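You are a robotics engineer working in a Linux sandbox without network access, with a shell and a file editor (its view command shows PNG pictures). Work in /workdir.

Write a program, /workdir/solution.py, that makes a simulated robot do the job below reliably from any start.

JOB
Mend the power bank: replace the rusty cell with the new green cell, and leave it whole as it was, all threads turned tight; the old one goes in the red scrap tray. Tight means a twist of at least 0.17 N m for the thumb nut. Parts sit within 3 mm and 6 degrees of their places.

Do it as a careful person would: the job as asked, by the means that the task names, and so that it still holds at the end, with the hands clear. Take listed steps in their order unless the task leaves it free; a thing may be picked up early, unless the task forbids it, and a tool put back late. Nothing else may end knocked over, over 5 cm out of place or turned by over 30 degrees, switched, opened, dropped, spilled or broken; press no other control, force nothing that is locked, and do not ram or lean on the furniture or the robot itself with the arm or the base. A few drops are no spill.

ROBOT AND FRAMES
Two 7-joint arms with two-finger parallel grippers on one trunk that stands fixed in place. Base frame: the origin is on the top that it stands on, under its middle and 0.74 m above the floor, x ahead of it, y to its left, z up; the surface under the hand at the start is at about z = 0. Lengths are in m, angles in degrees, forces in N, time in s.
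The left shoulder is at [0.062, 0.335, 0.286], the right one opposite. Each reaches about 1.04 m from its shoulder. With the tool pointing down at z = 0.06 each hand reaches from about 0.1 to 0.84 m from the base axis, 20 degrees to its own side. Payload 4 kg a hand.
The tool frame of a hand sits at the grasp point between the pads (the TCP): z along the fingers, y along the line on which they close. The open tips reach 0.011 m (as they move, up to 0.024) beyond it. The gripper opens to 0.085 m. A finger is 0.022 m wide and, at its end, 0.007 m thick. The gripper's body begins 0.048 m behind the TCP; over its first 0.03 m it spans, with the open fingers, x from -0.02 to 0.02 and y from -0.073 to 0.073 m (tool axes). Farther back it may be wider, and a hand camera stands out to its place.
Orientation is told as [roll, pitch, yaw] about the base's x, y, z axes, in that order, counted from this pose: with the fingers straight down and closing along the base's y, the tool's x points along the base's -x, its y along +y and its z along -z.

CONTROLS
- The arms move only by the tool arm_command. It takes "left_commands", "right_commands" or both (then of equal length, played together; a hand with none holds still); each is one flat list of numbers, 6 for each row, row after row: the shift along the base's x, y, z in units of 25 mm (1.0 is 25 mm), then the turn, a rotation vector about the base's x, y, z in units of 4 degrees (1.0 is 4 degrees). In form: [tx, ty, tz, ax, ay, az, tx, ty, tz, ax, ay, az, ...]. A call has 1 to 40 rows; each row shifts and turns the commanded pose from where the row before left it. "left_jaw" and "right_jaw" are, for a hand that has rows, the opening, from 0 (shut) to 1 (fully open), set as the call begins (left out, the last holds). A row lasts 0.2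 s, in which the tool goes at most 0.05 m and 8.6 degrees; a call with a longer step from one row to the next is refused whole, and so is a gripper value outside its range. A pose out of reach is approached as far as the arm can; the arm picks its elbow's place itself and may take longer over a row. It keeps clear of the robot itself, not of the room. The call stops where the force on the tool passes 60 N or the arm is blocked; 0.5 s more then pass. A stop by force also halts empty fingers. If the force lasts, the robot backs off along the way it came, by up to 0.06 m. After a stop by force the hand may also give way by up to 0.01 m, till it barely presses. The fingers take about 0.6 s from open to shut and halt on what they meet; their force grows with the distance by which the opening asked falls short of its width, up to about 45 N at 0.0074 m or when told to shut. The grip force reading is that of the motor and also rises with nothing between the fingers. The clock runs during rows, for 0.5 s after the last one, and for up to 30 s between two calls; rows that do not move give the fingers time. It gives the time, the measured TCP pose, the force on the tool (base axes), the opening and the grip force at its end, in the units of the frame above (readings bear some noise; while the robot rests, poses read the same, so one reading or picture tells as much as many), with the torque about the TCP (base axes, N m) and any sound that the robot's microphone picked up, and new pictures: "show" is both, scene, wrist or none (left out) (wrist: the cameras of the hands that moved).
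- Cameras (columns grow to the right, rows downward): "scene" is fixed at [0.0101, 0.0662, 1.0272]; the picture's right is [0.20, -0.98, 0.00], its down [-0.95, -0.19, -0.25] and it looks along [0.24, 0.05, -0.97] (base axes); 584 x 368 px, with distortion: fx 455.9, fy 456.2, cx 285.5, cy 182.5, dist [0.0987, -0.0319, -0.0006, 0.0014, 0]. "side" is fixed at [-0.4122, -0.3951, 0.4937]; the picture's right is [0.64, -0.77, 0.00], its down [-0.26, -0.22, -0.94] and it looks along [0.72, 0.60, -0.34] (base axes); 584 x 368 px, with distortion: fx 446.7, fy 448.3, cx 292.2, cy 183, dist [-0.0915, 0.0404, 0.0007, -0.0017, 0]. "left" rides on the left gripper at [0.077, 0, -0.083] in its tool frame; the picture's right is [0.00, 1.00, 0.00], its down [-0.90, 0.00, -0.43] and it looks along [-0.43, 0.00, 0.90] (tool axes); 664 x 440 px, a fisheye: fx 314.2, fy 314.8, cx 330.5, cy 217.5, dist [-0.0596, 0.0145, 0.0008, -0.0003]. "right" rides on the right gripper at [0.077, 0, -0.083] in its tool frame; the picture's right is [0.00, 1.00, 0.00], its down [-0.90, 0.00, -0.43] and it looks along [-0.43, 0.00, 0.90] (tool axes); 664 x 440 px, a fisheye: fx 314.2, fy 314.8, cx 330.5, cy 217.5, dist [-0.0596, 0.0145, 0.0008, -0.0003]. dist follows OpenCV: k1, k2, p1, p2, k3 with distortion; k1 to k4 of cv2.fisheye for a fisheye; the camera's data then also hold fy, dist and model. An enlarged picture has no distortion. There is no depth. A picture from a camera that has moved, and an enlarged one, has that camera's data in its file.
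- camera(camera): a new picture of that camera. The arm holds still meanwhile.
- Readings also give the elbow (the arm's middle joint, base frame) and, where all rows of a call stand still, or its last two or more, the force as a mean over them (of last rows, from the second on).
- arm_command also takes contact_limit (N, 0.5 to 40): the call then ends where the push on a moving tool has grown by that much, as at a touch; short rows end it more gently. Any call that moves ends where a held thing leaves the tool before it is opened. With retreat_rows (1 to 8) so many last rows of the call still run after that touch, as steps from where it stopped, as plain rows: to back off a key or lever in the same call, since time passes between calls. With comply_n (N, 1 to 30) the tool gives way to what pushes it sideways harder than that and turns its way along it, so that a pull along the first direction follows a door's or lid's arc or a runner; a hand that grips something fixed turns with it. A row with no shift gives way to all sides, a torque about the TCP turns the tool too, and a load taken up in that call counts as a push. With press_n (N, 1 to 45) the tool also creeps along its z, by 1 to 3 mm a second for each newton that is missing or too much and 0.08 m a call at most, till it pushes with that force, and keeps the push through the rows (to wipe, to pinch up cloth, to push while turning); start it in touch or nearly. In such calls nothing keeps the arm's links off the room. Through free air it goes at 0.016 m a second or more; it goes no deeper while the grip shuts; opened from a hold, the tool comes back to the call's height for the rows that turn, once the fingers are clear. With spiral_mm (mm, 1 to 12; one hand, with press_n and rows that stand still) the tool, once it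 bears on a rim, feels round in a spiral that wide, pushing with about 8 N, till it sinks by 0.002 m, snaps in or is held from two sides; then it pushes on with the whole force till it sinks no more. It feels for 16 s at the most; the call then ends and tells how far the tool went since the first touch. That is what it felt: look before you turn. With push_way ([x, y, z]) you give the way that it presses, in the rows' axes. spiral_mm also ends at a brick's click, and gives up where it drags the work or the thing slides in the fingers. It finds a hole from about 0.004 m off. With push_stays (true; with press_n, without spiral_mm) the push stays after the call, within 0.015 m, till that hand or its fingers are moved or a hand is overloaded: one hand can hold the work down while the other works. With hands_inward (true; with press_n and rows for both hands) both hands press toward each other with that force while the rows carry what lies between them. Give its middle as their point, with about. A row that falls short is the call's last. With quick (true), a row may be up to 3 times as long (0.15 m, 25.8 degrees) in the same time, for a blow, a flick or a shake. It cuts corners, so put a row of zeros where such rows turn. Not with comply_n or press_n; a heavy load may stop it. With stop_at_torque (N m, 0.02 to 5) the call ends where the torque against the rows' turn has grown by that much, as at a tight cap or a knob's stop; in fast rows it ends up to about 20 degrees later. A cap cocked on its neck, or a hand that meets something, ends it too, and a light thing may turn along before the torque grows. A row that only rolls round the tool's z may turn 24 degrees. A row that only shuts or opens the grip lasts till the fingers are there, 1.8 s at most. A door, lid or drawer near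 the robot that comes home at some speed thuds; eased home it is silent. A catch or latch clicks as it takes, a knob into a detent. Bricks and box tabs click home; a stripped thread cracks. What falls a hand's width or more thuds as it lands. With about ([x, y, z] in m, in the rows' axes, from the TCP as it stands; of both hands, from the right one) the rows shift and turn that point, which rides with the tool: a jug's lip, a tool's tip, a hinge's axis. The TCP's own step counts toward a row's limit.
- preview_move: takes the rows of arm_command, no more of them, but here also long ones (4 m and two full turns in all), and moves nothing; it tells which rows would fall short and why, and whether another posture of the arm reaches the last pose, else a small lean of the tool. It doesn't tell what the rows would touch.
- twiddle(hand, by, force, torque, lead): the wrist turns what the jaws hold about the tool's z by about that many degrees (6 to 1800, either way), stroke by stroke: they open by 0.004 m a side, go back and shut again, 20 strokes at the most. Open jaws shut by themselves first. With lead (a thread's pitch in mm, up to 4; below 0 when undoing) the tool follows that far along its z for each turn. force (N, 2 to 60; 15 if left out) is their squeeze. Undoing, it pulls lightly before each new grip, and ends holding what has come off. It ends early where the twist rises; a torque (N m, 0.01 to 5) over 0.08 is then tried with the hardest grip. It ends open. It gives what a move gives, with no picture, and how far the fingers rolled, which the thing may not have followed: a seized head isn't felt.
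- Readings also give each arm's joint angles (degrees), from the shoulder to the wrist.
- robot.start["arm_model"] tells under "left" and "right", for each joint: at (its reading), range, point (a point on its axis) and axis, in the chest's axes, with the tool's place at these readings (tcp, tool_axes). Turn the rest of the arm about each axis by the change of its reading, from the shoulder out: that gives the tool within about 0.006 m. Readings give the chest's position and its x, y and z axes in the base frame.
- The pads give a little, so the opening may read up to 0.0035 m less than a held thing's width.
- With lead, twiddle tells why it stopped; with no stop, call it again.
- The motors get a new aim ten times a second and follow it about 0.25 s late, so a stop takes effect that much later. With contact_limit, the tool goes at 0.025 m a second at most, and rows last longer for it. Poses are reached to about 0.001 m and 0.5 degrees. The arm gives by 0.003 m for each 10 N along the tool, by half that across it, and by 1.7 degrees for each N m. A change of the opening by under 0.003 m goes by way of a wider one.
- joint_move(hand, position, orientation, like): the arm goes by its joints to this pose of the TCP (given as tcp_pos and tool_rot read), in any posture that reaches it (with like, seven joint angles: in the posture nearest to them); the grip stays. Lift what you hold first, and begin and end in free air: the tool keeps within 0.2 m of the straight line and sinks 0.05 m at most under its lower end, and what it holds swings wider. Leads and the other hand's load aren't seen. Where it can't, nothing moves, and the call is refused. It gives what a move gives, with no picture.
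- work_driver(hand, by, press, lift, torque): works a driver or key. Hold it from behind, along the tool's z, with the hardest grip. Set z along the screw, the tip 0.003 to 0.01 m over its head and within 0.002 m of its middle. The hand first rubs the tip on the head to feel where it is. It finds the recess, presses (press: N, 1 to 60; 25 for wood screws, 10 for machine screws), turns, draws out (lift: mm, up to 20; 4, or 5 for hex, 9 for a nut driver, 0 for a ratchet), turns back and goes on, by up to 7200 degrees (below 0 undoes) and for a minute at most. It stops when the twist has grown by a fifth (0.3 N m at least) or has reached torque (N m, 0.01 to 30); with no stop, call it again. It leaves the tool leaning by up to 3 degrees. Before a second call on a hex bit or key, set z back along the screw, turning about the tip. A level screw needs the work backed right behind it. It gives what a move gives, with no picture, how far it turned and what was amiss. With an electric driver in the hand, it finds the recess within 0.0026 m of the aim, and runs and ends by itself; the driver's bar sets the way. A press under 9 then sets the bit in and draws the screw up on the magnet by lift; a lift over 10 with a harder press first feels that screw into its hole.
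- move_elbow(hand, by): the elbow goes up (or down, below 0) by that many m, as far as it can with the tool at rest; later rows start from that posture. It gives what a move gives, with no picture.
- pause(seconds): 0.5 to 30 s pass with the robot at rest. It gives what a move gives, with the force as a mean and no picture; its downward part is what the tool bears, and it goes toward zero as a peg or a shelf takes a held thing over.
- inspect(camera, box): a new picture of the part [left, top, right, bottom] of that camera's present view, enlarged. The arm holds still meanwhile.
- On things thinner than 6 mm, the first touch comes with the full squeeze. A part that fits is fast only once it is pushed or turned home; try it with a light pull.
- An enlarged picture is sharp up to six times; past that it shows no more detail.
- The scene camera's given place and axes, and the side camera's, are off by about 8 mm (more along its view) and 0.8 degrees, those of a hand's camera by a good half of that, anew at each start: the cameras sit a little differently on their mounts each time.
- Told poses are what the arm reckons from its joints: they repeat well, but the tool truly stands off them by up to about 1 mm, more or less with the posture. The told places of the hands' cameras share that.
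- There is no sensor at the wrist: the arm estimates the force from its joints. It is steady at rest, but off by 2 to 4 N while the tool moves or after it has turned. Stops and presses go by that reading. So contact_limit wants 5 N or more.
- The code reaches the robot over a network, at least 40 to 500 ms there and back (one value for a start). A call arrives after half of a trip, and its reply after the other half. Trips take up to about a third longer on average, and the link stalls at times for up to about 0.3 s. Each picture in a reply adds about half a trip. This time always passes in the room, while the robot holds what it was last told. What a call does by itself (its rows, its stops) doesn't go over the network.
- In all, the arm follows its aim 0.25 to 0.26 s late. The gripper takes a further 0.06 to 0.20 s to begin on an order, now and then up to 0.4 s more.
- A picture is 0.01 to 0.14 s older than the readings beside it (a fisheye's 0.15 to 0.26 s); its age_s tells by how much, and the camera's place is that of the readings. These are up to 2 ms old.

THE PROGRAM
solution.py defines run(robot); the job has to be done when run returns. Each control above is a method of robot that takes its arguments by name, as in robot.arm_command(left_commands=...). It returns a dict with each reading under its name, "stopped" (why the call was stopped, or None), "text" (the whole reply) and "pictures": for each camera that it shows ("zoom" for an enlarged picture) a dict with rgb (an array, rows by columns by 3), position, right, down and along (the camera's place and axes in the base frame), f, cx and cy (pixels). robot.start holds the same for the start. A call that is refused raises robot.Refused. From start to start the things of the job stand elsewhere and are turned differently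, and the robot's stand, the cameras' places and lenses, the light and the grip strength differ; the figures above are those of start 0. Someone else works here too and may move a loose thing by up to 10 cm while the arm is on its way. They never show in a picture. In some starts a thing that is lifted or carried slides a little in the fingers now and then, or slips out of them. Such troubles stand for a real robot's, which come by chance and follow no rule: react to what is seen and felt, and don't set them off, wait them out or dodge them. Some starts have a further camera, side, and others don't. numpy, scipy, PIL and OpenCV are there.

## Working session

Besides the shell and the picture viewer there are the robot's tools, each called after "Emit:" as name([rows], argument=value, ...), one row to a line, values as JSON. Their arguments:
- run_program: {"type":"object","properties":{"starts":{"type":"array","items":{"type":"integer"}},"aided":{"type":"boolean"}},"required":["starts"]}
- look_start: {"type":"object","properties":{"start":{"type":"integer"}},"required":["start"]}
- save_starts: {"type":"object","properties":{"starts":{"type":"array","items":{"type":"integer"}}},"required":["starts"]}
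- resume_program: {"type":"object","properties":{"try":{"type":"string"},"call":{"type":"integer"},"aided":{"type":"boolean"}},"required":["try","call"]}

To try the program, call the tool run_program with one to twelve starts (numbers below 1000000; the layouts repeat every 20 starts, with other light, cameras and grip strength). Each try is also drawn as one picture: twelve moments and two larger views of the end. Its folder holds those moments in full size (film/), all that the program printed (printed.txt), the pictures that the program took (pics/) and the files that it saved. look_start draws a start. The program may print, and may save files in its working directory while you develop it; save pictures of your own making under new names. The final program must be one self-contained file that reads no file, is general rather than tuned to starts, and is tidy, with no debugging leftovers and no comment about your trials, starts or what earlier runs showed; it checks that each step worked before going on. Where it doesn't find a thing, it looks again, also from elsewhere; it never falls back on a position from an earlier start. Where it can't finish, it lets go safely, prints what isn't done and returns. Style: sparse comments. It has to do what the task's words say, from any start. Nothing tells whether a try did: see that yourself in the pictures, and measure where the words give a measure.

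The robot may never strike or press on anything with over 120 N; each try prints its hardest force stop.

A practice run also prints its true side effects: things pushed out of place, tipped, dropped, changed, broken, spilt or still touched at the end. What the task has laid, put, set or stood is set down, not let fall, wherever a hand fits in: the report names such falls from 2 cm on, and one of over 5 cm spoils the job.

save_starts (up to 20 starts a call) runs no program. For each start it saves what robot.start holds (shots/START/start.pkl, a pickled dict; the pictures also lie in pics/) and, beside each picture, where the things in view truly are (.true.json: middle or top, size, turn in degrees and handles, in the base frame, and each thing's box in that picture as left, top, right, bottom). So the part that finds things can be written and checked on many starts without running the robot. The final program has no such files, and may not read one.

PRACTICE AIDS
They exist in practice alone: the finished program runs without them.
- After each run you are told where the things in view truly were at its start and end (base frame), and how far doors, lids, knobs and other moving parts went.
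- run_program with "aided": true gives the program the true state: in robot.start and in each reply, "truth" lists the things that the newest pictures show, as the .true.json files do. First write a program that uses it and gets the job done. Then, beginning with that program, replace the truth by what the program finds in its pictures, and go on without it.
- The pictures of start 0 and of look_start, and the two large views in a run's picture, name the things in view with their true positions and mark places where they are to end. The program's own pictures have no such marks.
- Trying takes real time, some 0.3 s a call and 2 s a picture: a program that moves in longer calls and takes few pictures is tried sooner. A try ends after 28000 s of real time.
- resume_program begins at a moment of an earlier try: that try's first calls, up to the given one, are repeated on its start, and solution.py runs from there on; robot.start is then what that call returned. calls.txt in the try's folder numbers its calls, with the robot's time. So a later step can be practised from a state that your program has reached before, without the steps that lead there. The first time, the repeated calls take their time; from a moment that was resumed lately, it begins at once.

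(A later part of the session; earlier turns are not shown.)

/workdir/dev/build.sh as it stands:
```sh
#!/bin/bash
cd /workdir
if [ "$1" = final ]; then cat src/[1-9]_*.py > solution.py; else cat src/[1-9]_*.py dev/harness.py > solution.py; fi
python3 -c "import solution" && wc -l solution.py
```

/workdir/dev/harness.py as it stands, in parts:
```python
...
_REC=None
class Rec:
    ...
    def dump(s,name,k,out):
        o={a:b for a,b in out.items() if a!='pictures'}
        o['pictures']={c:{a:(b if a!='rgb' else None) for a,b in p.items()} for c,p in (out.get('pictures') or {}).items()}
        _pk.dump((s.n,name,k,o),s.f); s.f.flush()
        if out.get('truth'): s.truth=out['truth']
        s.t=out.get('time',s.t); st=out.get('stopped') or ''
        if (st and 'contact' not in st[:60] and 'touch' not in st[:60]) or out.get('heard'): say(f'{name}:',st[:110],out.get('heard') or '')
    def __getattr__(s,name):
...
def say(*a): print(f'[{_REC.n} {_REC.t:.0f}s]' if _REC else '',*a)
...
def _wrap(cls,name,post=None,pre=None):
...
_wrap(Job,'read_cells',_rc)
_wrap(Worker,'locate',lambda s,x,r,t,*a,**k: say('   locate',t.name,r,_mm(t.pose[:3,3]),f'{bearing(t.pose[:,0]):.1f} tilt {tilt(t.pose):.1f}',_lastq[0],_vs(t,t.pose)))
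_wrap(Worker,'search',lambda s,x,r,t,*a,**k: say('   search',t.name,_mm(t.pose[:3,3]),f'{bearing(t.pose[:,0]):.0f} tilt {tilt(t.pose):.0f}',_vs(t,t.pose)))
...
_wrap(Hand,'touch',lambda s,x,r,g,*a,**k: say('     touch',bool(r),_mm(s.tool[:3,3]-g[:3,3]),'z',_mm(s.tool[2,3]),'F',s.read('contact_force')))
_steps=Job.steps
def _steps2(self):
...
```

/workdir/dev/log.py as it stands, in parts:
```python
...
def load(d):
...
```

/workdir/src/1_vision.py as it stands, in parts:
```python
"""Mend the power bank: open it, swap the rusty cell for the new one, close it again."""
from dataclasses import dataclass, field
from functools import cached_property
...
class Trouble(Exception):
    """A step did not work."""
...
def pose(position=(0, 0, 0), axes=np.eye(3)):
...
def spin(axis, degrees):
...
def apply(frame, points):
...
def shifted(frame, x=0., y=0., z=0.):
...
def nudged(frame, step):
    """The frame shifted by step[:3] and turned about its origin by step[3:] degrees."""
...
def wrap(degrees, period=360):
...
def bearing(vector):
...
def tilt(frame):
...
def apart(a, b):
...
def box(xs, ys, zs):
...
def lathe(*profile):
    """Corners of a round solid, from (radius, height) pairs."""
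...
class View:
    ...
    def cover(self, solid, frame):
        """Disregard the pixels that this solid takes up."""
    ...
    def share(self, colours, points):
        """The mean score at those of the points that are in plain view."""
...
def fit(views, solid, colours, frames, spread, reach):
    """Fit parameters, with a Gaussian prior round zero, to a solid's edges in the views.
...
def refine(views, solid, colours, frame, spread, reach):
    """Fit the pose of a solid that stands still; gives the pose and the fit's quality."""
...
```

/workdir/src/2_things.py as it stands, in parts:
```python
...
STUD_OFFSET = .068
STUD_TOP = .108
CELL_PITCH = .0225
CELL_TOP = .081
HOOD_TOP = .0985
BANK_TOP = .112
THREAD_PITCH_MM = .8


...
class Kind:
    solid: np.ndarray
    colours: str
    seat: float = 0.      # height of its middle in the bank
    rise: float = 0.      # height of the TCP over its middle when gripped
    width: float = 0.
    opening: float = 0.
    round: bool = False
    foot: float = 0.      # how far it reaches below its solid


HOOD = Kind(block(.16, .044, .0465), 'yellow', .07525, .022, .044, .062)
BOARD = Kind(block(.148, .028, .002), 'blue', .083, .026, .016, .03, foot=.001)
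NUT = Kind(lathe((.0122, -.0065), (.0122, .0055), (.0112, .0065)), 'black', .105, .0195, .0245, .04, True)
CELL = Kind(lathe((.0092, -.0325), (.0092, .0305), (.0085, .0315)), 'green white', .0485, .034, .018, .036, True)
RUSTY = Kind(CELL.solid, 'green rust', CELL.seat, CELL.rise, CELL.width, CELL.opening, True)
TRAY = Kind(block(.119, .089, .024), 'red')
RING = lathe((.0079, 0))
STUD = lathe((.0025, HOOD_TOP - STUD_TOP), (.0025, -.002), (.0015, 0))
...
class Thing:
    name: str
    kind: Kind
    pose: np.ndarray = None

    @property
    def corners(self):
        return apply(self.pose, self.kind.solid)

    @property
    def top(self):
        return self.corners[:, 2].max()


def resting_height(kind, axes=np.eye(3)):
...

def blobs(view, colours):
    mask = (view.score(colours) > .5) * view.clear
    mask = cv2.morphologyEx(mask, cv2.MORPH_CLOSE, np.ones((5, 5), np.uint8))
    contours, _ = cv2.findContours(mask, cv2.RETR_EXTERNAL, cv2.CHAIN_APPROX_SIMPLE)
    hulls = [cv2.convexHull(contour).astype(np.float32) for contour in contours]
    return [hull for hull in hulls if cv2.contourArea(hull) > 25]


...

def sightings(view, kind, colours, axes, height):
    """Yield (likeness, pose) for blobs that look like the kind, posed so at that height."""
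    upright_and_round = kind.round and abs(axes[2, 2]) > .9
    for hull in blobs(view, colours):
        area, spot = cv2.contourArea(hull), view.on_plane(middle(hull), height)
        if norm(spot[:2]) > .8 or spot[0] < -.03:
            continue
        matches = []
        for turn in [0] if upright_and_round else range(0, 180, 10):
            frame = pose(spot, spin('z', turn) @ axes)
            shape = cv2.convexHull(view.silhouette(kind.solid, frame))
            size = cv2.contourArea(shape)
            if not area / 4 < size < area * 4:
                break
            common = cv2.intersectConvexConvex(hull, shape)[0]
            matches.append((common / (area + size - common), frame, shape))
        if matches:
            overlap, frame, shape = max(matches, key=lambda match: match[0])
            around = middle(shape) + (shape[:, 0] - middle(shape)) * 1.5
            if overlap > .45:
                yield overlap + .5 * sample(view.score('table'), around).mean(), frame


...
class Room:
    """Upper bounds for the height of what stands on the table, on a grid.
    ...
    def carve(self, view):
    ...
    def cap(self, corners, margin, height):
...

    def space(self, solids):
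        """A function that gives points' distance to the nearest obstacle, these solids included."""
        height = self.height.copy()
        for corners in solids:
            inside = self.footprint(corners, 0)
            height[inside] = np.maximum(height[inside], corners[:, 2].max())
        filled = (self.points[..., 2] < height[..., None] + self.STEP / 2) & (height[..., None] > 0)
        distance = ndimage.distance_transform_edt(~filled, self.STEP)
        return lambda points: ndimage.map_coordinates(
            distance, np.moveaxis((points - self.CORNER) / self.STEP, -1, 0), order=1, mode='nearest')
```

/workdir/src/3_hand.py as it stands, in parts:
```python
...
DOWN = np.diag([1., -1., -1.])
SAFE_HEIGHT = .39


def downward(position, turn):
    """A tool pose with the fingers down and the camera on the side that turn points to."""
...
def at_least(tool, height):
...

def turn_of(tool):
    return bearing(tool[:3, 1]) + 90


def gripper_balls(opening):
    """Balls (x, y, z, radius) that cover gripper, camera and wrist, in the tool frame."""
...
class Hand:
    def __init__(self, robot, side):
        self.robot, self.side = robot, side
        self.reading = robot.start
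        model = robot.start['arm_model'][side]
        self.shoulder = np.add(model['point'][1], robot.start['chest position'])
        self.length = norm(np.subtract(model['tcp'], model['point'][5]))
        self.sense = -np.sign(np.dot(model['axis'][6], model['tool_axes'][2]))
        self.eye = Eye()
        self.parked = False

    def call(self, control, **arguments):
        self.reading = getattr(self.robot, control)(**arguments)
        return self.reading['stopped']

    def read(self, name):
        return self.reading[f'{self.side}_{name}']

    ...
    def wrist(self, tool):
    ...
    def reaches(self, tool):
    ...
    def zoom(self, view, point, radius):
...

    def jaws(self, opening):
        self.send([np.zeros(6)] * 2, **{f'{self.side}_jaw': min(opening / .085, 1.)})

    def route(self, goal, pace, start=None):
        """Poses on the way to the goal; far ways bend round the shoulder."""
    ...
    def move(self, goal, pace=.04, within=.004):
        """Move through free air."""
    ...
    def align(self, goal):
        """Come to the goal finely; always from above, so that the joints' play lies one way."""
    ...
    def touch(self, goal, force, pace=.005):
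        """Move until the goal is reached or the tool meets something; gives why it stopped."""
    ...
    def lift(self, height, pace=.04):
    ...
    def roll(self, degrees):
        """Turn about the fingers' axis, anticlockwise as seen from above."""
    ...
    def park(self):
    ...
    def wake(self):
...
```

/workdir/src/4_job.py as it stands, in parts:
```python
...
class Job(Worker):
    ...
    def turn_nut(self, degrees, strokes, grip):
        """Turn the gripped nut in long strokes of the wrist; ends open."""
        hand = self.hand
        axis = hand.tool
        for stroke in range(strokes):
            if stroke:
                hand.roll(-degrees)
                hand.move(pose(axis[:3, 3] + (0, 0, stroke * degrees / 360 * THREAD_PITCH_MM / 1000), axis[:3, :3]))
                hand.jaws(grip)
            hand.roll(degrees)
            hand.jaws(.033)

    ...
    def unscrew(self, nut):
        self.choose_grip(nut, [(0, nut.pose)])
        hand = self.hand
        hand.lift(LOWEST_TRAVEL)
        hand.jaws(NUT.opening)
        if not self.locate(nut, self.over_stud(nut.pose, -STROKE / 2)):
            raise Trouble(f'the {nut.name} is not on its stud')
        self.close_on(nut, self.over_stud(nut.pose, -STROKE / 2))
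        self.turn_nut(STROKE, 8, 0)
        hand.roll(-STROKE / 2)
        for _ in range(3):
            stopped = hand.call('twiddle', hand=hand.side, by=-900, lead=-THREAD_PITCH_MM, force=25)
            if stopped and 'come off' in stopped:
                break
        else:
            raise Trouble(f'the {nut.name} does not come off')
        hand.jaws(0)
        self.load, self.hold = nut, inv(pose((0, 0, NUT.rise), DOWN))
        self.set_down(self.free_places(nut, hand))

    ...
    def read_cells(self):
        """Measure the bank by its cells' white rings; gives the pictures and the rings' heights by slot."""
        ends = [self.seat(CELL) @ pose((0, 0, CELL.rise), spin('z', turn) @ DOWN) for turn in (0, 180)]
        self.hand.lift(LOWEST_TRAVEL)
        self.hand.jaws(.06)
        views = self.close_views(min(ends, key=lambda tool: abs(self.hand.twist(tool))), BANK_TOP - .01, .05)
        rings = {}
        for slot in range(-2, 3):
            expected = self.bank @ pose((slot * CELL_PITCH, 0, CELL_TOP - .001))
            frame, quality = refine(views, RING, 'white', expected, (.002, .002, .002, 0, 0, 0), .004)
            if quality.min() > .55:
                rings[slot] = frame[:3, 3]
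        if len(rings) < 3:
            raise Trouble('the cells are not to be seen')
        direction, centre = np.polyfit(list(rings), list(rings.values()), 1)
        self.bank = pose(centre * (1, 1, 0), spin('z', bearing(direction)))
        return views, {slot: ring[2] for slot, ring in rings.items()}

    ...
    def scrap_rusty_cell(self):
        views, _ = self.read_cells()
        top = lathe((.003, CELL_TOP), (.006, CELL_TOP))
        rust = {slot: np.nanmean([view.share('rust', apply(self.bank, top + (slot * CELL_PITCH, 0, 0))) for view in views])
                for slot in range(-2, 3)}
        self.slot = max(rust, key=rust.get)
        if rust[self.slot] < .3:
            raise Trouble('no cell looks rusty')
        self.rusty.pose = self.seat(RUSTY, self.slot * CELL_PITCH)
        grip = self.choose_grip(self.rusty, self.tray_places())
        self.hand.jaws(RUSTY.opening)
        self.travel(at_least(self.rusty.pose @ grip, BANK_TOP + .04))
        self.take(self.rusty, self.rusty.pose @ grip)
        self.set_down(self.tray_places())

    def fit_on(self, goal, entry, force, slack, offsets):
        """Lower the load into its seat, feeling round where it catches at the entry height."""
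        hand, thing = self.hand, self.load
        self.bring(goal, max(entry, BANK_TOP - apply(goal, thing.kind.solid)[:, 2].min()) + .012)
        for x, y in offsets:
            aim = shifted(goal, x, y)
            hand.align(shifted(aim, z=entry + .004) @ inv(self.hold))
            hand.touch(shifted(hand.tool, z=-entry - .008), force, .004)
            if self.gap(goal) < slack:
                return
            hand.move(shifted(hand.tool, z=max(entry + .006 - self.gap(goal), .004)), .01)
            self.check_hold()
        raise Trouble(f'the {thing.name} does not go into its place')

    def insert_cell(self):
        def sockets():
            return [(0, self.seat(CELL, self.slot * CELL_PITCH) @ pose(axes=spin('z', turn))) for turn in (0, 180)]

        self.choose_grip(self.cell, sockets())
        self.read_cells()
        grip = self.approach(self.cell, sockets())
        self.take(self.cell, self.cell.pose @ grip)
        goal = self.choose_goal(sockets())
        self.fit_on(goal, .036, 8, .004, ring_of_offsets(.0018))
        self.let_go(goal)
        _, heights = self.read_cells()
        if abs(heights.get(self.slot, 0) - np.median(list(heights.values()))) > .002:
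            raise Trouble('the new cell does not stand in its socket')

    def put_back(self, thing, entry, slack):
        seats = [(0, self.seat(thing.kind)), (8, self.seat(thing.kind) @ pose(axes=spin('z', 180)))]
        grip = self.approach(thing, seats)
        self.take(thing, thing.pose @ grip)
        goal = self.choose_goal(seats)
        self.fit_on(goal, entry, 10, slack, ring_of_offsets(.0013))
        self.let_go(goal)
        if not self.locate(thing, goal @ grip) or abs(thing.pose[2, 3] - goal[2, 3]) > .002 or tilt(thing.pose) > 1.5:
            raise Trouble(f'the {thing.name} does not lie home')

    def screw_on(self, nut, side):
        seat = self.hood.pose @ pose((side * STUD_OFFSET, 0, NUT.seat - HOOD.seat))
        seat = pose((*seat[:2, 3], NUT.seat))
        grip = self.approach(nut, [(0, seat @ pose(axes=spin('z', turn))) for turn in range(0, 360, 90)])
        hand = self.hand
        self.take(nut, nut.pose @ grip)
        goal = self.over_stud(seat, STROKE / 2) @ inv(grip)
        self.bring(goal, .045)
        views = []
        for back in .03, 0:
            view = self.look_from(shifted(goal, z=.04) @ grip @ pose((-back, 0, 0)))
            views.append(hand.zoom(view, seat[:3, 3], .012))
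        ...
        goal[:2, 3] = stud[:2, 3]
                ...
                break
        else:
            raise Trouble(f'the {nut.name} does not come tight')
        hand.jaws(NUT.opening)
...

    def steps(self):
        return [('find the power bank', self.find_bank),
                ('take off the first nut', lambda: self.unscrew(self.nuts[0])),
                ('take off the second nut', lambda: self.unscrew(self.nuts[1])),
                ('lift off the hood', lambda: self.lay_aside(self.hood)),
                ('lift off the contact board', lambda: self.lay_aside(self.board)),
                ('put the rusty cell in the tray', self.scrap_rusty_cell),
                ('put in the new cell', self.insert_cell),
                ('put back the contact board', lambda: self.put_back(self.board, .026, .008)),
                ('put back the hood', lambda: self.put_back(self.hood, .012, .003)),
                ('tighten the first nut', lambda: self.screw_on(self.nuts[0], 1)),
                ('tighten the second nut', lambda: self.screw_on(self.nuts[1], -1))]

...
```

View /tmp/m.png

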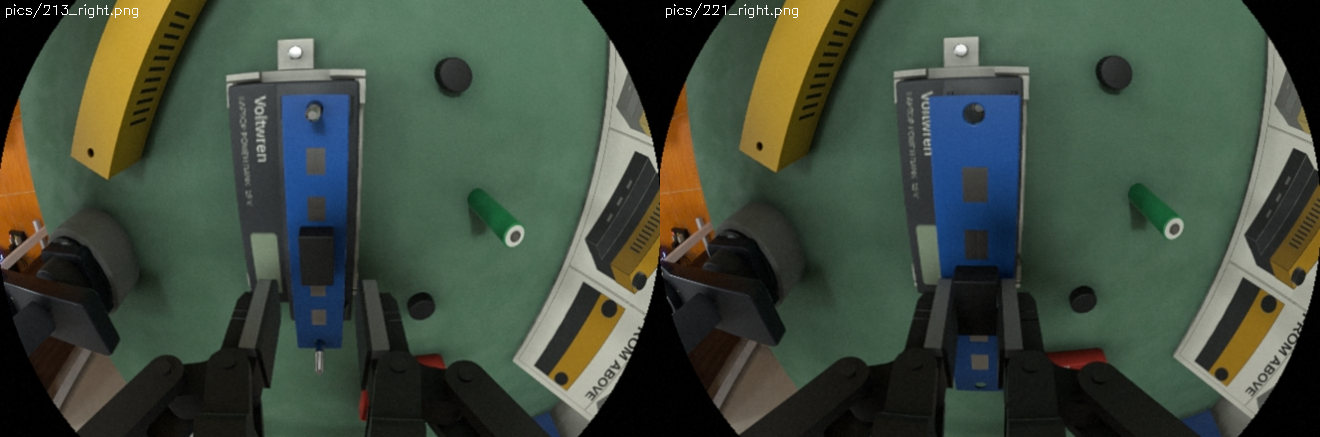

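```bash
cd /workdir && python3 - <<'EOF'
import re
p='src/2_things.py'; s=open(p).read()
s=s.replace("""    foot: float = 0.      # how far it reaches below its solid
""","""    foot: float = 0.      # how far it reaches below its solid
    pivot: float = 0.     # height over its middle of the point that a leaning hand aims at
""")
s=s.replace("""CELL = Kind(lathe((.0092, -.0325), (.0092, .0305), (.0085, .0315)), 'green white', .0485, .034, .018, .036, True)
RUSTY = Kind(CELL.solid, 'green rust', CELL.seat, CELL.rise, CELL.width, CELL.opening, True)
""","""CELL = Kind(lathe((.0092, -.0325), (.0092, .0305), (.0085, .0315)), 'green white', .0485, .034, .018, .036, True,
            pivot=.021)
RUSTY = replace(CELL, colours='green rust')
""")
s=s.replace("""    pose: np.ndarray = None

""","""    pose: np.ndarray = None
    settled: bool = True  # known to rest squarely

""")
s=s.replace("""    def space(self, solids):""","""    def fill(self, corners, height):
        self.height[self.footprint(corners, 0) & (self.height < height)] = height

    def space(self, solids):""")
open(p,'w').write(s)
p='src/1_vision.py'; s=open(p).read()
s=s.replace("from dataclasses import dataclass, field","from dataclasses import dataclass, field, replace")
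open(p,'w').write(s)
p='src/3_hand.py'; s=open(p).read()
s=s.replace("SAFE_HEIGHT = .39\n","SAFE_HEIGHT = .39\nFINGERTIPS = box((-.011, .011), (-.012, .012), [.0237])\n")
s=s.replace("""def turn_of(tool):""","""def backed(tool, distance):
    return tool @ pose((0, 0, -distance))


def lean_of(tool):
    return 180 - tilt(tool)


def turn_of(tool):""")
s=s.replace("""        self.parked = False

    def call(self, control, **arguments):
        self.reading = getattr(self.robot, control)(**arguments)
        return""","""        self.parked = False
        self.held_width = None

    def call(self, control, **arguments):
        self.reading = getattr(self.robot, control)(**arguments)
        if self.held_width and self.opening < self.held_width - .006:
            raise Trouble('the load slipped out of the fingers')
        return""")
s=s.replace("""    def jaws(self, opening):
""","""    def jaws(self, opening):
        self.held_width = None
""")
open(p,'w').write(s)
EOF
cat > src/4_work.py <<'EOF'


# ---------------------------------------------------------------- seeing and getting about

TRUNK = [box((-.1, .082), (-.025, .025), (0, .12)), box((-.046, .046), (-.046, .046), (0, .07)),
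         box((-.04, .02), (-.02, .02), (0, .44))]
SURVEY = [(.33, .18), (.36, 0), (.27, -.16)]
LOWEST_TRAVEL = .105


class Scout:
    """Looks for things, and moves a hand clear of them."""

    def __init__(self, robot):
        self.hands = [Hand(robot, 'right'), Hand(robot, 'left')]
        self.hand = None
        self.room = Room()
        self.bank = None
        self.hood, self.board = Thing('hood', HOOD), Thing('contact board', BOARD)
        self.nuts = [Thing('first thumb nut', NUT), Thing('second thumb nut', NUT)]
        self.cell, self.rusty, self.tray = Thing('new cell', CELL), Thing('rusty cell', RUSTY), Thing('tray', TRAY)
        self.things = [self.hood, self.board, *self.nuts, self.cell, self.rusty, self.tray]
        self.load = self.hold = None

    def on_bank(self, frame):
        along, across, up = (inv(self.bank) @ frame)[:3, 3]
        return abs(along) < .085 and abs(across) < .045 and up > .04

    def space(self, *but):
        solids = TRUNK + [lathe((.05, 0), (.05, .36)) + hand.shoulder * (1, 1, 0) for hand in self.hands]
        if self.bank is not None:
            solids.append(apply(self.bank, box((-.08, .08), (-.022, .022), (0, BANK_TOP))))
        return self.room.space(solids + [thing.corners for thing in self.things
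                                         if thing.pose is not None and thing not in (self.load, *but)])

    def clearances(self, space, tool, opening):
        balls = gripper_balls(opening)
        if self.load:
            corners = apply(self.hold, self.load.kind.solid)
            points = np.vstack([corners[::max(len(corners) // 12, 1)], self.hold[:3, 3]])
            points = np.vstack([points, (points + points[::-1]) / 2, (points + np.roll(points, 4, 0)) / 2])
            balls = np.vstack([balls, np.c_[points, np.zeros(len(points))]])
        return space(apply(tool, balls[:, :3])) - balls[:, 3]

    def travel(self, goal):
        """Go to the goal, as low as the things on the way allow."""
        hand, space = self.hand, self.space()
        for height in np.arange(LOWEST_TRAVEL, SAFE_HEIGHT + .01, .01):
            start, end = at_least(hand.tool, height), at_least(goal, height)
            room = np.array([self.clearances(space, tool, hand.opening) for tool in hand.route(end, .015, start)])
            ends = np.minimum(room[0], room[-1])
            ends[len(gripper_balls(0)):] = ends[:3] = ends[4:7] = 1
            if np.all(room > np.minimum(ends - .003, .01)):
                break
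        pace = .025 if self.load else .04
        hand.lift(start[2, 3], pace)
        hand.move(end, pace)
        if end[2, 3] > goal[2, 3]:
            hand.move(goal, pace)

    def look(self):
        view = self.hand.look()
        self.room.carve(view)
        return view

    def look_from(self, tool):
        """Take a picture from that pose, or from the nearest one above it that is free and in reach."""
        space = self.space()
        raised = [shifted(tool, z=rise) for rise in np.arange(0, max(SAFE_HEIGHT - tool[2, 3], 0) + .01, .02)]
        options = [tool for tool in raised if self.hand.reaches(tool)]
        if not options:
            raise Trouble('a place to look from is out of reach')
        self.travel(min(options, key=lambda tool: tool[2, 3] / 4 - min(
            self.clearances(space, tool, self.hand.opening).min(), .01)))
        return self.look()

    def look_down_on(self, spot, height, twists):
        """Pictures of a spot with the wrist at these twists, as far as they are in reach."""
        turn = bearing(spot - self.hand.shoulder)
        tools = [downward((*spot[:2], height), turn + twist) @ pose((-.077, 0, 0)) for twist in twists]
        return [self.look_from(tool) for tool in tools
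                if self.hand.reaches(tool) or self.hand.reaches(at_least(tool, .3))]

    def survey(self):
        """Pictures of the whole work area."""
        self.hand.lift(min(SAFE_HEIGHT, self.hand.tool[2, 3] + .1))
        return [self.look_from(downward((x, y * np.sign(self.hand.shoulder[1]), SAFE_HEIGHT), 0)) for x, y in SURVEY]

    def use(self, hand):
        """Work with this hand from now on; the other one gets out of the way."""
        if hand is not self.hand:
            for other in self.hands:
                if other is not hand:
                    other.park()
            hand.wake()
            self.hand = hand
        if self.bank is not None and not hand.eye.calibrated:
            self.calibrate(self.survey(), self.hood.pose[2, 3])

    def calibrate(self, views, height):
        """Find the hood at that height, and from pictures all round it how the camera sits on the hand."""
        hand, hood = self.hand, self.hood

        def adjust(views, reach):
            mount, start = hand.eye.mount, hood.pose
            step, quality = fit(
                views, HOOD.solid, HOOD.colours,
                lambda step: [view.camera @ inv(view.told @ nudged(mount, step[:6])) @ nudged(start, step[6:])
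                              for view in views], (.007, .007, .008, .6, .6, .6, .015, .015, 0, 0, 0, 6), reach)
            hand.eye.mount, hood.pose = nudged(mount, step[:6]), nudged(start, step[6:])
            return quality

        found = [item for view in views for item in sightings(view, HOOD, np.eye(3), height)]
        if not found:
            raise Trouble('the hood is not to be seen')
        hood.pose = facing_as(max(found, key=lambda item: item[0])[1], hood.pose)
        hand.jaws(.085)
        adjust(views, .02)
        close = []
        for twist, rise in (-110, .17), (-100, .07), (-45, .09), (0, .07), (10, .17), (50, .09), (105, .07), (110, .17):
            turn = bearing(hood.pose[:3, 3] - hand.shoulder) + twist
            along = .06 * np.cos(np.radians(turn - bearing(hood.pose[:, 0])))
            close += self.look_down_on(apply(hood.pose, (along, 0, 0)), hood.top + rise, [twist])
            adjust(views + close, .025)
        if len(close) < 4 or np.median(adjust(close, .004)) < .55:
            hand.eye.mount = pose()
            raise Trouble('the pictures of the hood do not agree')
        hand.eye.calibrated = True
        return views + close

    def candidates(self, thing, views):
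        """Poses at which the pictures show something like the thing, the likeliest first."""
        kind = thing.kind
        rests = [(np.eye(3), resting_height(kind))]
        others = [other for other in self.things if other is not thing and other.pose is not None]
        found = []
        for view in views:
            for axes, height in rests:
                for likeness, frame in sightings(view, kind, axes, height):
                    spread = (.01, .01, .001, 0, 0, 0 if kind.round else 10)
                    frame, quality = refine(views, kind.solid, kind.colours, frame, spread, .01)
                    if np.sort(quality)[-2:].mean() > .5 and all(apart(frame, other.pose) > .012 for other in others):
                        found.append((likeness + quality.mean(), frame))
        return [frame for _, frame in sorted(found, key=lambda item: -item[0])]

    def search(self, thing, views=()):
        """Find a thing that is not where it was thought to be."""
        def nearby():
            return [] if thing.pose is None else self.look_down_on(thing.pose[:3, 3], .22, (-70, 0, 70))

        for take_pictures in (lambda: views), nearby, self.survey:
            if found := self.candidates(thing, take_pictures()):
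                self.note(thing, facing_as(found[0], thing.pose))
                return
        raise Trouble(f'the {thing.name} is not to be seen')

    def note(self, thing, frame):
        thing.pose = frame
        if thing.corners[:, 2].min() < .01:
            self.room.cap(thing.corners, .015, 0)

    def close_views(self, tool, top, back):
        """Two pictures over a thing of that height, the last from right behind the tool pose."""
        hover = backed(tool, max(top + .06, LOWEST_TRAVEL) - tool[2, 3])
        return [self.look_from(hover @ pose((-shift, 0, 0))) for shift in (back, 0)]

    def confirm(self, thing, views):
        """Measure the thing's pose; gives whether it was about where it was thought to be."""
        kind, expected = thing.kind, thing.pose
        rise, lean = (.0007, 0) if thing.settled else (.004, 5)
        spread = (.004, .004, rise, lean, lean, 0 if kind.round and tilt(expected) < 20 else 3)
        frame, quality = refine(views, kind.solid, kind.colours, expected, spread, .007)
        if quality.min() < .45:
            self.search(thing, views[-1:])
            return False
        self.note(thing, frame)
        return apart(frame, expected) < .01

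    def locate(self, thing, tool):
        return self.confirm(thing, self.close_views(tool, thing.top, .055 if thing.kind.round else .025))


# ---------------------------------------------------------------- taking and putting

class Carrier(Scout):
    """Takes things up and sets them down."""

    def awkwardness(self, hand, space, tool, opening):
        balls = gripper_balls(opening)
        over_table = apply(tool, balls[-5:, :3])[:, 2] - balls[-5:, 3]
        if not (hand.reaches(tool) and hand.reaches(shifted(tool, z=.07))) or over_table.min() < .008:
            return np.inf
        crowding = np.sum(np.maximum(.025 - self.clearances(space, tool, opening)[:len(balls)], 0) ** 2)
        stretch = max(abs(norm(hand.wrist(tool)) - .48) - .18, 0)
        return crowding * 1e4 + stretch * 50 + (hand.twist(tool) / 110) ** 2 + (lean_of(tool) / 14) ** 2

    def grips(self, thing):
        """Yield ways to grip the thing: its own frame, and the tool's pose in that frame."""
        kind, axis = thing.kind, thing.pose[:3, 2]
        if not kind.round:
            for turn in 0, 180:
                yield thing.pose, pose((0, 0, kind.rise), spin('z', turn) @ DOWN)
            return
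        toppled = 8 < tilt(thing.pose) < 172
        hemmed_in = kind is not NUT and self.on_bank(thing.pose)
        first = bearing(axis if toppled else self.bank[:, 0])
        for turn in first + np.arange(0, 360, 180 if toppled or hemmed_in else 15):
            heading = spin('z', turn)
            slope = np.degrees(np.arctan2(axis @ heading[:, 0], axis[2]))
            frame = pose(thing.pose[:3, 3], heading @ spin('y', slope))
            for lean in 0, -15, 15, -30, 30:
                tool = backed(pose(apply(frame, (0, 0, kind.pivot)), heading @ spin('y', lean) @ DOWN),
                              kind.rise - kind.pivot)
                too_low = thing.corners[:, 2].min() + .002 - apply(tool, FINGERTIPS)[:, 2].min()
                yield frame, inv(frame) @ shifted(tool, z=max(too_low, 0))

    def choose_grip(self, thing, goals):
        """Pick the hand, and the tool's pose on the thing, that suit both taking and putting it."""
        opening, space, cleared = thing.kind.opening, self.space(thing), self.space(thing, self.tray)
        options = [(self.awkwardness(hand, space, frame @ grip, opening) + 12 * (hand is not self.hand),
                    hand, frame, grip) for frame, grip in self.grips(thing) for hand in self.hands]
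        best = np.inf, None, None, None
        for cost, hand, frame, grip in sorted(options, key=lambda option: option[0]):
            if cost < best[0]:
                cost += min(extra + self.awkwardness(hand, cleared, goal @ grip, opening) for extra, goal in goals)
                best = min(best, (cost, hand, frame, grip), key=lambda option: option[0])
        _, hand, frame, grip = best
        if hand is None:
            raise Trouble(f'the {thing.name} or its place is out of reach')
        thing.pose = frame
        self.use(hand)
        return grip

    def open_for(self, thing):
        self.hand.lift(LOWEST_TRAVEL)
        self.hand.jaws(thing.kind.opening)

    def close_on(self, thing, tool):
        hand = self.hand
        hand.align(backed(tool, thing.top + .036 - tool[2, 3]))
        if hand.touch(tool, 9) and hand.tool[2, 3] > tool[2, 3] + .003:
            raise Trouble(f'the fingers met something over the {thing.name}')
        hand.jaws(0)
        if abs(hand.opening - thing.kind.width + .001) > .004:
            raise Trouble(f'the fingers missed the {thing.name}')

    def take_hold(self, thing, hold):
        self.load, self.hold, self.hand.held_width = thing, hold, self.hand.opening
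        self.hold[1, 3] = 0

    def fetch(self, thing, goals):
        """Take the thing in a grip that suits one of the goals."""
        for _ in range(4):
            grip = self.choose_grip(thing, goals)
            self.open_for(thing)
            if self.locate(thing, thing.pose @ grip):
                self.close_on(thing, thing.pose @ grip)
                self.take_hold(thing, inv(self.hand.tool) @ thing.pose)
                return
        raise Trouble(f'the {thing.name} does not keep its place')

    @property
    def carried(self):
        return self.hand.tool @ self.hold

    def raise_load(self):
        """Lift the load straight off what it rests on."""
        hand = self.hand
        height = BANK_TOP + .012 if self.on_bank(self.carried) else .03
        rise = height - apply(self.carried, self.load.kind.solid)[:, 2].min()
        if rise > .002 and (stopped := hand.touch(shifted(hand.tool, z=rise), 20)):
            raise Trouble(f'the {self.load.name} does not come away: {stopped}')

    def check_hold(self):
        """See how the load sits in the fingers; gives the picture, with the load blanked out."""
        kind, view = self.load.kind, self.look()
        spread = (.002, .001, .002, 0, 4, 0) if kind.round else (.003, .001, .003, .7, 4, 1)
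        step, quality = fit([view], kind.solid, kind.colours,
                            lambda step: [view.tool @ nudged(self.hold, step)], spread, .006)
        if quality[0] > .4:
            self.hold = nudged(self.hold, step)
        view.cover(kind.solid * 1.15, self.carried)
        return view

    def bring(self, goal, clearance):
        """Carry the load to that height over its goal; gives a picture from there."""
        self.raise_load()
        self.check_hold()
        self.travel(shifted(goal, z=clearance) @ inv(self.hold))
        return self.check_hold()

    def gap(self, goal):
        return self.carried[2, 3] - goal[2, 3]

    def let_go(self, goal):
        hand, thing = self.hand, self.load
        hand.jaws(thing.kind.opening)
        self.load, thing.settled = None, True
        self.note(thing, goal)
        hand.move(backed(hand.tool, max(thing.top + .04 - hand.tool[2, 3], .03)), .012)

    def choose_goal(self, goals):
        space, hand = self.space(self.tray), self.hand
        costs = [extra + self.awkwardness(hand, space, goal @ inv(self.hold), self.load.kind.opening)
                 + abs(wrap(turn_of(goal @ inv(self.hold)) - turn_of(hand.tool))) / 180 for extra, goal in goals]
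        if min(costs) == np.inf:
            raise Trouble(f'the place for the {self.load.name} is out of reach')
        return goals[int(np.argmin(costs))][1]

    def lower(self, goal):
        """Set the load down at the goal that it hangs over."""
        hand = self.hand
        hand.move(shifted(goal, z=self.gap(goal)) @ inv(self.hold), .012)
        if not hand.touch(shifted(goal, z=-.008) @ inv(self.hold), 6, .004) or abs(self.gap(goal)) > .007:
            self.room.fill(apply(goal, self.load.kind.solid), .07)
            raise Trouble(f'the {self.load.name} did not come to rest')
        self.let_go(goal)

    def set_aside(self):
        goal = self.choose_goal(self.free_places(self.load, self.hand))
        self.bring(goal, .04)
        self.lower(goal)

    def free_places(self, thing, hand=None):
        """Poses on bare table near the bank for a thing to wait at, with a cost each."""
        kind, space = thing.kind, self.space(thing)
        grid = np.stack(np.meshgrid(np.arange(.08, .6, .02), np.arange(-.45, .46, .02), [0]), -1).reshape(-1, 3)
        if hand:
            grid = grid[abs(norm((grid - hand.shoulder)[:, :2], axis=1) - .46) < .17]
        length, width, _ = kind.solid.max(0)
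        footprint = box(np.linspace(-length, length, 9), np.linspace(-width, width, 3), [0])
        places = []
        for turn in [0] if kind.round else range(0, 180, 30):
            room = space(grid[:, None] + footprint @ spin('z', turn).T).min(axis=1)
            cost = 5 * norm(grid - self.bank[:3, 3], axis=1) + 3000 * np.maximum(.06 - room, 0) ** 2
            places += [(cost[i], grid[i], turn) for i in np.argsort(cost)[:25] if room[i] > .02]
        if not places:
            raise Trouble(f'there is no room for the {thing.name}')
        return [(cost, pose(spot + (0, 0, resting_height(kind)), spin('z', turn + more)))
                for cost, spot, turn in sorted(places, key=lambda place: place[0])[:40]
                for more in range(0, 360, 45 if kind.round else 180)]

    def recover(self):
        """After trouble: set down what is still held, or find what was lost, and get the hand clear."""
        hand, thing = self.hand, self.load
        if thing and hand.opening > thing.kind.width - .006:
            self.set_aside()
        elif hand:
            if thing:
                thing.pose = pose((*self.carried[:2, 3], resting_height(thing.kind)), self.carried[:3, :3])
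                self.load = None
            hand.jaws(min(max(hand.opening + .016, .036), .085))
            hand.lift(max(hand.tool[2, 3], BANK_TOP + .04), .015)
            if thing:
                hand.jaws(.085)
                self.search(thing)
EOF
cat > src/5_job.py <<'EOF'


# ---------------------------------------------------------------- the job

STROKE = 220
TIGHT = .27
NUT_ENTRY = .0048
TRIES = 5


def ring_of_offsets(*radii):
    return [(0, 0)] + [(radius * np.cos(angle), radius * np.sin(angle)) for radius in radii
                       for angle in np.radians((0, 180, 60, 240, 120, 300))]


class Job(Carrier):
    slot = None

    def seat(self, kind, along=0.):
        return self.bank @ pose((along, 0, kind.seat))

    def find_parts(self):
        self.use(self.hands[0])
        views = self.survey()
        if self.bank is None:
            pictures = self.calibrate(views, HOOD.seat)
            self.room = Room()
            for view in pictures:
                self.room.carve(view)
            self.bank = shifted(self.hood.pose, z=-HOOD.seat)
            self.room.cap(self.hood.corners, .03, BANK_TOP)
            self.board.pose = self.seat(BOARD)
            for nut, side in zip(self.nuts, (1, -1)):
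                nut.pose = self.seat(NUT, side * STUD_OFFSET)
        self.search(self.tray, views)
        self.search(self.cell, views)

    # ------------------------------------------------------------ opening

    def turn_nut(self, degrees, strokes, grip):
        """Turn the gripped nut in long strokes of the wrist; ends open."""
        hand = self.hand
        axis = hand.tool
        for stroke in range(strokes):
            if stroke:
                hand.roll(-degrees)
                hand.move(shifted(axis, z=stroke * degrees / 360 * THREAD_PITCH_MM / 1000))
                hand.jaws(grip)
            hand.roll(degrees)
            hand.jaws(.033)

    def over_stud(self, frame, twist):
        return downward(frame[:3, 3] + (0, 0, NUT.rise), bearing(frame[:3, 3] - self.hand.shoulder) + twist)

    def on_stud(self, nut):
        return any(norm((nut.pose - self.seat(NUT, side * STUD_OFFSET))[:3, 3]) < .007 for side in (1, -1))

    def grip_on_stud(self, nut, twist):
        space = self.space(nut)
        self.use(min(self.hands, key=lambda hand: 12 * (hand is not self.hand) + self.awkwardness(
            hand, space, downward(nut.pose[:3, 3] + (0, 0, NUT.rise), bearing(nut.pose[:3, 3] - hand.shoulder)),
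            NUT.opening)))
        self.open_for(nut)
        if not self.locate(nut, self.over_stud(nut.pose, twist)):
            raise Trouble(f'the {nut.name} is not on its stud')
        self.close_on(nut, self.over_stud(nut.pose, twist))

    def unscrew(self, nut):
        if not self.on_stud(nut):
            return self.lay_aside(nut)
        self.grip_on_stud(nut, -STROKE / 2)
        hand = self.hand
        self.turn_nut(STROKE, 8, 0)
        hand.roll(-STROKE / 2)
        for _ in range(3):
            if 'come off' in (hand.call('twiddle', hand=hand.side, by=-900, lead=-THREAD_PITCH_MM, force=25) or ''):
                break
        else:
            raise Trouble(f'the {nut.name} does not come off')
        hand.jaws(0)
        self.take_hold(nut, inv(pose((0, 0, NUT.rise), DOWN)))
        self.set_aside()

    def lay_aside(self, thing):
        if thing.corners[:, 2].min() > .01 or not thing.settled:
            self.fetch(thing, self.free_places(thing))
            self.set_aside()

    # ------------------------------------------------------------ the cells

    def read_cells(self):
        """Measure the bank by its cells' white rings; gives the pictures and the rings' heights by slot."""
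        ends = [self.seat(CELL) @ pose((0, 0, CELL.rise), spin('z', turn) @ DOWN) for turn in (0, 180)]
        self.hand.lift(LOWEST_TRAVEL)
        self.hand.jaws(.06)
        views = self.close_views(min(ends, key=lambda tool: abs(self.hand.twist(tool))), BANK_TOP - .01, .05)
        rings = {}
        for slot in range(-2, 3):
            expected = self.bank @ pose((slot * CELL_PITCH, 0, CELL_TOP - .001))
            frame, quality = refine(views, RING, 'white', expected, (.002, .002, .002, 0, 0, 0), .004)
            if quality.min() > .55:
                rings[slot] = frame[:3, 3]
        if len(rings) < 3:
            raise Trouble('the cells are not to be seen')
        direction, centre = np.polyfit(list(rings), list(rings.values()), 1)
        self.bank = pose(centre * (1, 1, 0), spin('z', bearing(direction)))
        return views, {slot: ring[2] for slot, ring in rings.items()}

    def rust_by_slot(self):
        views, _ = self.read_cells()
        top = lathe((.003, CELL_TOP), (.006, CELL_TOP))
        return {slot: np.nanmean([view.share('rust', apply(self.bank, top + (slot * CELL_PITCH, 0, 0)))
                                  for view in views]) for slot in range(-2, 3)}

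    @property
    def socket(self):
        return self.seat(CELL, self.slot * CELL_PITCH)

    def locate(self, thing, tool):
        if thing is self.rusty and norm((thing.pose - self.socket)[:3, 3]) < .005:
            self.rust_by_slot()
            thing.pose = pose(self.socket[:3, 3], thing.pose[:3, :3])
            self.open_for(thing)
            self.travel(at_least(tool, BANK_TOP + .04))
            return True
        return super().locate(thing, tool)

    def find_rusty_cell(self):
        rust = self.rust_by_slot()
        slot = max(rust, key=rust.get)
        if rust[slot] < .3:
            raise Trouble('no cell looks rusty')
        self.slot = slot
        self.rusty.pose = self.socket

    def tray_places(self):
        height = TRAY_FLOOR - resting_height(TRAY) + resting_height(RUSTY)
        return [(20 * np.hypot(x, y), self.tray.pose @ pose((x, y, height), spin('z', turn)))
                for x in (-.03, 0, .03) for y in (-.015, 0, .015) for turn in range(0, 360, 30)]

    def in_tray(self, thing):
        return np.all(abs(apply(inv(self.tray.pose), thing.corners)[:, :2]) < TRAY.solid.max(0)[:2])

    def scrap_rusty_cell(self):
        if self.in_tray(self.rusty):
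            return
        self.fetch(self.rusty, self.tray_places())
        for _ in range(3):
            goal = self.choose_goal(self.tray_places())
            if self.confirm(self.tray, [self.bring(goal, .04)]):
                break
        else:
            raise Trouble('the tray does not keep its place')
        grip = inv(self.hold)
        self.lower(goal)
        self.locate(self.rusty, goal @ grip)
        if not self.in_tray(self.rusty):
            raise Trouble('the rusty cell is not in the tray')

    def fit_on(self, goal, entry, force, slack, offsets):
        """Lower the load into its seat, feeling round where it catches at the entry height."""
        hand, thing = self.hand, self.load
        self.bring(goal, max(entry, BANK_TOP - apply(goal, thing.kind.solid)[:, 2].min()) + .012)
        for x, y in offsets:
            aim = shifted(goal, x, y)
            hand.align(shifted(aim, z=entry + .004) @ inv(self.hold))
            caught = hand.touch(shifted(hand.tool, z=-.011), force, .003) and self.gap(goal) > slack
            self.check_hold()
            if not caught and tilt(self.carried) < 2:
                hand.touch(shifted(hand.tool, z=-self.gap(goal) - .004), force, .004)
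                if self.gap(goal) < slack:
                    return
            hand.touch(shifted(hand.tool, z=max(entry + .01 - self.gap(goal), .004)), 20)
            self.check_hold()
        raise Trouble(f'the {thing.name} does not go into its place')

    def insert_cell(self):
        def sockets():
            return [(0, self.socket @ pose(axes=spin('z', turn))) for turn in (0, 180)]

        self.choose_grip(self.cell, sockets())
        if self.slot not in self.read_cells()[1]:
            self.fetch(self.cell, sockets())
            goal = self.choose_goal(sockets())
            self.fit_on(goal, .036, 8, .004, ring_of_offsets(.0018))
            self.let_go(goal)
        _, heights = self.read_cells()
        if abs(heights.get(self.slot, 0) - np.median(list(heights.values()))) > .002:
            raise Trouble('the new cell does not stand in its socket')

    # ------------------------------------------------------------ closing

    def put_back(self, thing, entry, slack):
        def seats():
            return [(0, self.seat(thing.kind)), (8, self.seat(thing.kind) @ pose(axes=spin('z', 180)))]

        self.fetch(thing, seats())
        goal = self.choose_goal(seats())
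        self.fit_on(goal, entry, 10, slack, ring_of_offsets(.0013))
        self.let_go(goal)
        thing.settled = False
        if not self.locate(thing, goal @ inv(self.hold)) or self.gap_of(thing) > .0025 or tilt(thing.pose) > 1.5:
            raise Trouble(f'the {thing.name} does not lie home')

    def gap_of(self, thing):
        return thing.pose[2, 3] - thing.kind.seat

    def set_on_stud(self, nut, seat):
        self.fetch(nut, [(0, seat @ pose(axes=spin('z', turn))) for turn in range(0, 360, 90)])
        hand = self.hand
        goal = self.over_stud(seat, STROKE / 2) @ pose((0, 0, NUT.rise), DOWN)
        self.bring(goal, .045)
        views = []
        for back in .03, 0:
            view = self.look_from(shifted(goal, z=.04) @ inv(self.hold) @ pose((-back, 0, 0)))
            views.append(hand.zoom(view, seat[:3, 3], .012))
        stud, quality = refine(views, STUD, 'bare', pose((*seat[:2, 3], STUD_TOP)), (.001, .001, .0004, 0, 0, 0), .002)
        goal[:2, 3] = stud[:2, 3]
        self.fit_on(goal, NUT_ENTRY + .005, 6, NUT_ENTRY + .002, ring_of_offsets(.001, .002))
        self.load, nut.pose = None, goal

    def screw_on(self, nut, side):
        if self.on_stud(nut):
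            self.grip_on_stud(nut, STROKE / 2)
        else:
            self.set_on_stud(nut, self.seat(NUT, side * STUD_OFFSET))
        hand = self.hand
        self.turn_nut(-STROKE, 8, .02)
        hand.roll(STROKE / 2)
        for _ in range(3):
            stopped = hand.call('twiddle', hand=hand.side, by=720, lead=THREAD_PITCH_MM, torque=TIGHT, force=15)
            if stopped and 'torque' in stopped:
                break
        else:
            raise Trouble(f'the {nut.name} does not come tight')
        hand.jaws(NUT.opening)
        hand.lift(BANK_TOP + .04, .012)

    # ------------------------------------------------------------ all of it

    def steps(self):
        first, second = self.nuts
        return [('find the parts', self.find_parts),
                ('take off the first nut', lambda: self.unscrew(first)),
                ('take off the second nut', lambda: self.unscrew(second)),
                ('lift off the hood', lambda: self.lay_aside(self.hood)),
                ('lift off the contact board', lambda: self.lay_aside(self.board)),
                ('find the rusty cell', self.find_rusty_cell),
                ('put the rusty cell in the tray', self.scrap_rusty_cell),
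                ('put in the new cell', self.insert_cell),
                ('put back the contact board', lambda: self.put_back(self.board, .026, .008)),
                ('put back the hood', lambda: self.put_back(self.hood, .012, .003)),
                ('tighten the first nut', lambda: self.screw_on(first, 1)),
                ('tighten the second nut', lambda: self.screw_on(second, -1))]

    def persist(self, name, step, failures):
        """Do a step, recovering from trouble; gives whether it was done."""
        for attempt in range(TRIES):
            try:
                if attempt:
                    self.recover()
                step()
                return True
            except failures as trouble:
                print(f'Trying to {name}: {trouble}')
        return False

    def withdraw(self):
        if self.hand:
            self.hand.lift(.25)


def run(robot):
    job, failures = Job(robot), (Trouble, robot.Refused)
    steps = job.steps()
    while steps and job.persist(*steps[0], failures):
        steps.pop(0)
    if steps:
        print('Not done:', ', '.join(name for name, _ in steps))
        job.persist('let go', job.recover, failures)
    job.persist('get the hands clear', job.withdraw, failures)
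EOF
mv src/4_job.py dev/old_4_job.py
python3 - <<'EOF'
p='/workdir/src/2_things.py'; s=open(p).read()
s=s.replace("BANK_TOP = .112\n","BANK_TOP = .112\nTRAY_FLOOR = .004\n")
s=s.replace("def sightings(view, kind, colours, axes, height):","def sightings(view, kind, axes, height):")
s=s.replace("for hull in blobs(view, colours):\n        area","for hull in blobs(view, kind.colours.replace(' white', '')):\n        area")
s=s.replace("def blobs(view","""def facing_as(frame, earlier):
    \"\"\"Of a thing's two like headings, the one nearer to that which it had earlier.\"\"\"
    if earlier is not None and frame[:3, 0] @ earlier[:3, 0] < 0:
        return frame @ pose(axes=spin('z', 180))
    return frame


def blobs(view""")
open(p,'w').write(s)

p='/workdir/dev/harness.py'; s=open(p).read()
s=s.replace("_wrap(Worker,","_wrap(Carrier,")
s=s.replace("_wrap(Carrier,'locate'","_wrap(Scout,'confirm'").replace("_wrap(Carrier,'search'","_wrap(Scout,'search'").replace("_wrap(Carrier,'calibrate'","_wrap(Scout,'calibrate'")
s=s.replace("        if (st and 'contact' not in st[:60] and 'touch' not in st[:60]) or out.get('heard')","        if (st and 'as much as was asked' not in st) or out.get('heard')")
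i=s.index("_steps=Job.steps")
s=s[:i]+'''_wrap(Job,'rust_by_slot',lambda s,x,r,*a: say('   rust',np.round(list(r.values()),2)))
def _save(job,idx):
    st=dict(things=[{k:v for k,v in t.__dict__.items() if k!='kind'} for t in job.things],height=job.room.height,bank=job.bank,slot=job.slot,
        hand=job.hands.index(job.hand) if job.hand else None,hands=[dict(eye=h.eye.__dict__,parked=h.parked) for h in job.hands],idx=idx,time=_REC.t,n=_REC.n,
        start={k:v for k,v in _REC.start.items() if k in('arm_model','chest position')})
    _pk.dump(st,open(f'state_{idx}.pkl','wb'))
def _load(job,st):
    for t,d in zip(job.things,st['things']): t.__dict__.update(d)
    job.room.height=st['height']; job.bank=st['bank']; job.slot=st['slot']; job.hand=job.hands[st['hand']]
    for h,d in zip(job.hands,st['hands']): h.eye.__dict__.update(d['eye']); h.parked=d['parked']
_steps=Job.steps
def _steps2(self):
    def w(i,name,f):
        first=[True]
        def g():
            say('==',i,name)
            if first[0]: _save(self,i); first[0]=False
            return f()
        return name,g
    all_=[w(i,*s) for i,s in enumerate(_steps(self))]
    if _STATE: _load(self,_STATE)
    all_=all_[_STATE['idx'] if _STATE else 0:_UNTIL]
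    return _EXPERIMENT(self,all_) if _EXPERIMENT else all_
Job.steps=_steps2
_wrap(Carrier,'recover',None,lambda s,*a: say('!! TROUBLE; recover'))
_run=run
def run(robot):
    global _REC
    out=_sys.stdout; _sys.stdout=open('out.txt','w',1); _REC=Rec(robot); t0=_time.time()
    if _STATE: _REC.start={**_STATE['start'],**robot.start}; _REC.n=_STATE['n']
    try: _run(_REC)
    except Exception: print(_tb.format_exc()); print('CRASH',_tb.format_exc().splitlines()[-1],file=out)
    say('end; real',round(_time.time()-t0)); _sys.stdout=out
    for l in open('out.txt'):
        if l.startswith(('Trying','Not done')): print(l[:130].strip())
_STATE=None; _UNTIL=None; _EXPERIMENT=None
'''
open(p,'w').write(s)
EOF
cat > dev/build.py <<'EOF'
#!/usr/bin/env python3
"""build.py [final] | [from=runs/X:idx] [until=N] [exp=file]"""
import sys,glob,pickle,base64,zlib,subprocess,os
os.chdir('/workdir')
a=dict(x.split('=') if '=' in x else (x,1) for x in sys.argv[1:])
s=''.join(open(f).read() for f in sorted(glob.glob('src/[1-9]_*.py')))
if 'final' not in a:
    s+=open('dev/harness.py').read()
    if 'from' in a:
        d,i=a['from'].split(':'); raw=open(f'{d}/state_{i}.pkl','rb').read(); st=pickle.loads(raw)
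        s+=f"import base64 as _b,zlib as _z\n_STATE=_pk.loads(_z.decompress(_b.b64decode({base64.b64encode(zlib.compress(raw))!r})))\n"
        L=[l.split() for l in open(d+'/calls.txt')]
        print('resume',d,'n',st['n'],'t',st['time'],[' '.join(l[:4]) for l in L if l[0].isdigit() and abs(float(l[1])-st['time'])<.25])
    if 'until' in a: s+=f"_UNTIL={a['until']}\n"
    if 'exp' in a: s+=open(a['exp']).read()
open('solution.py','w').write(s)
subprocess.run([sys.executable,'-c','import solution'],check=True); print(s.count('\n'),'lines')
EOF
chmod +x dev/build.py; rm dev/build.sh; dev/build.py
```

```text
1340 lines
```

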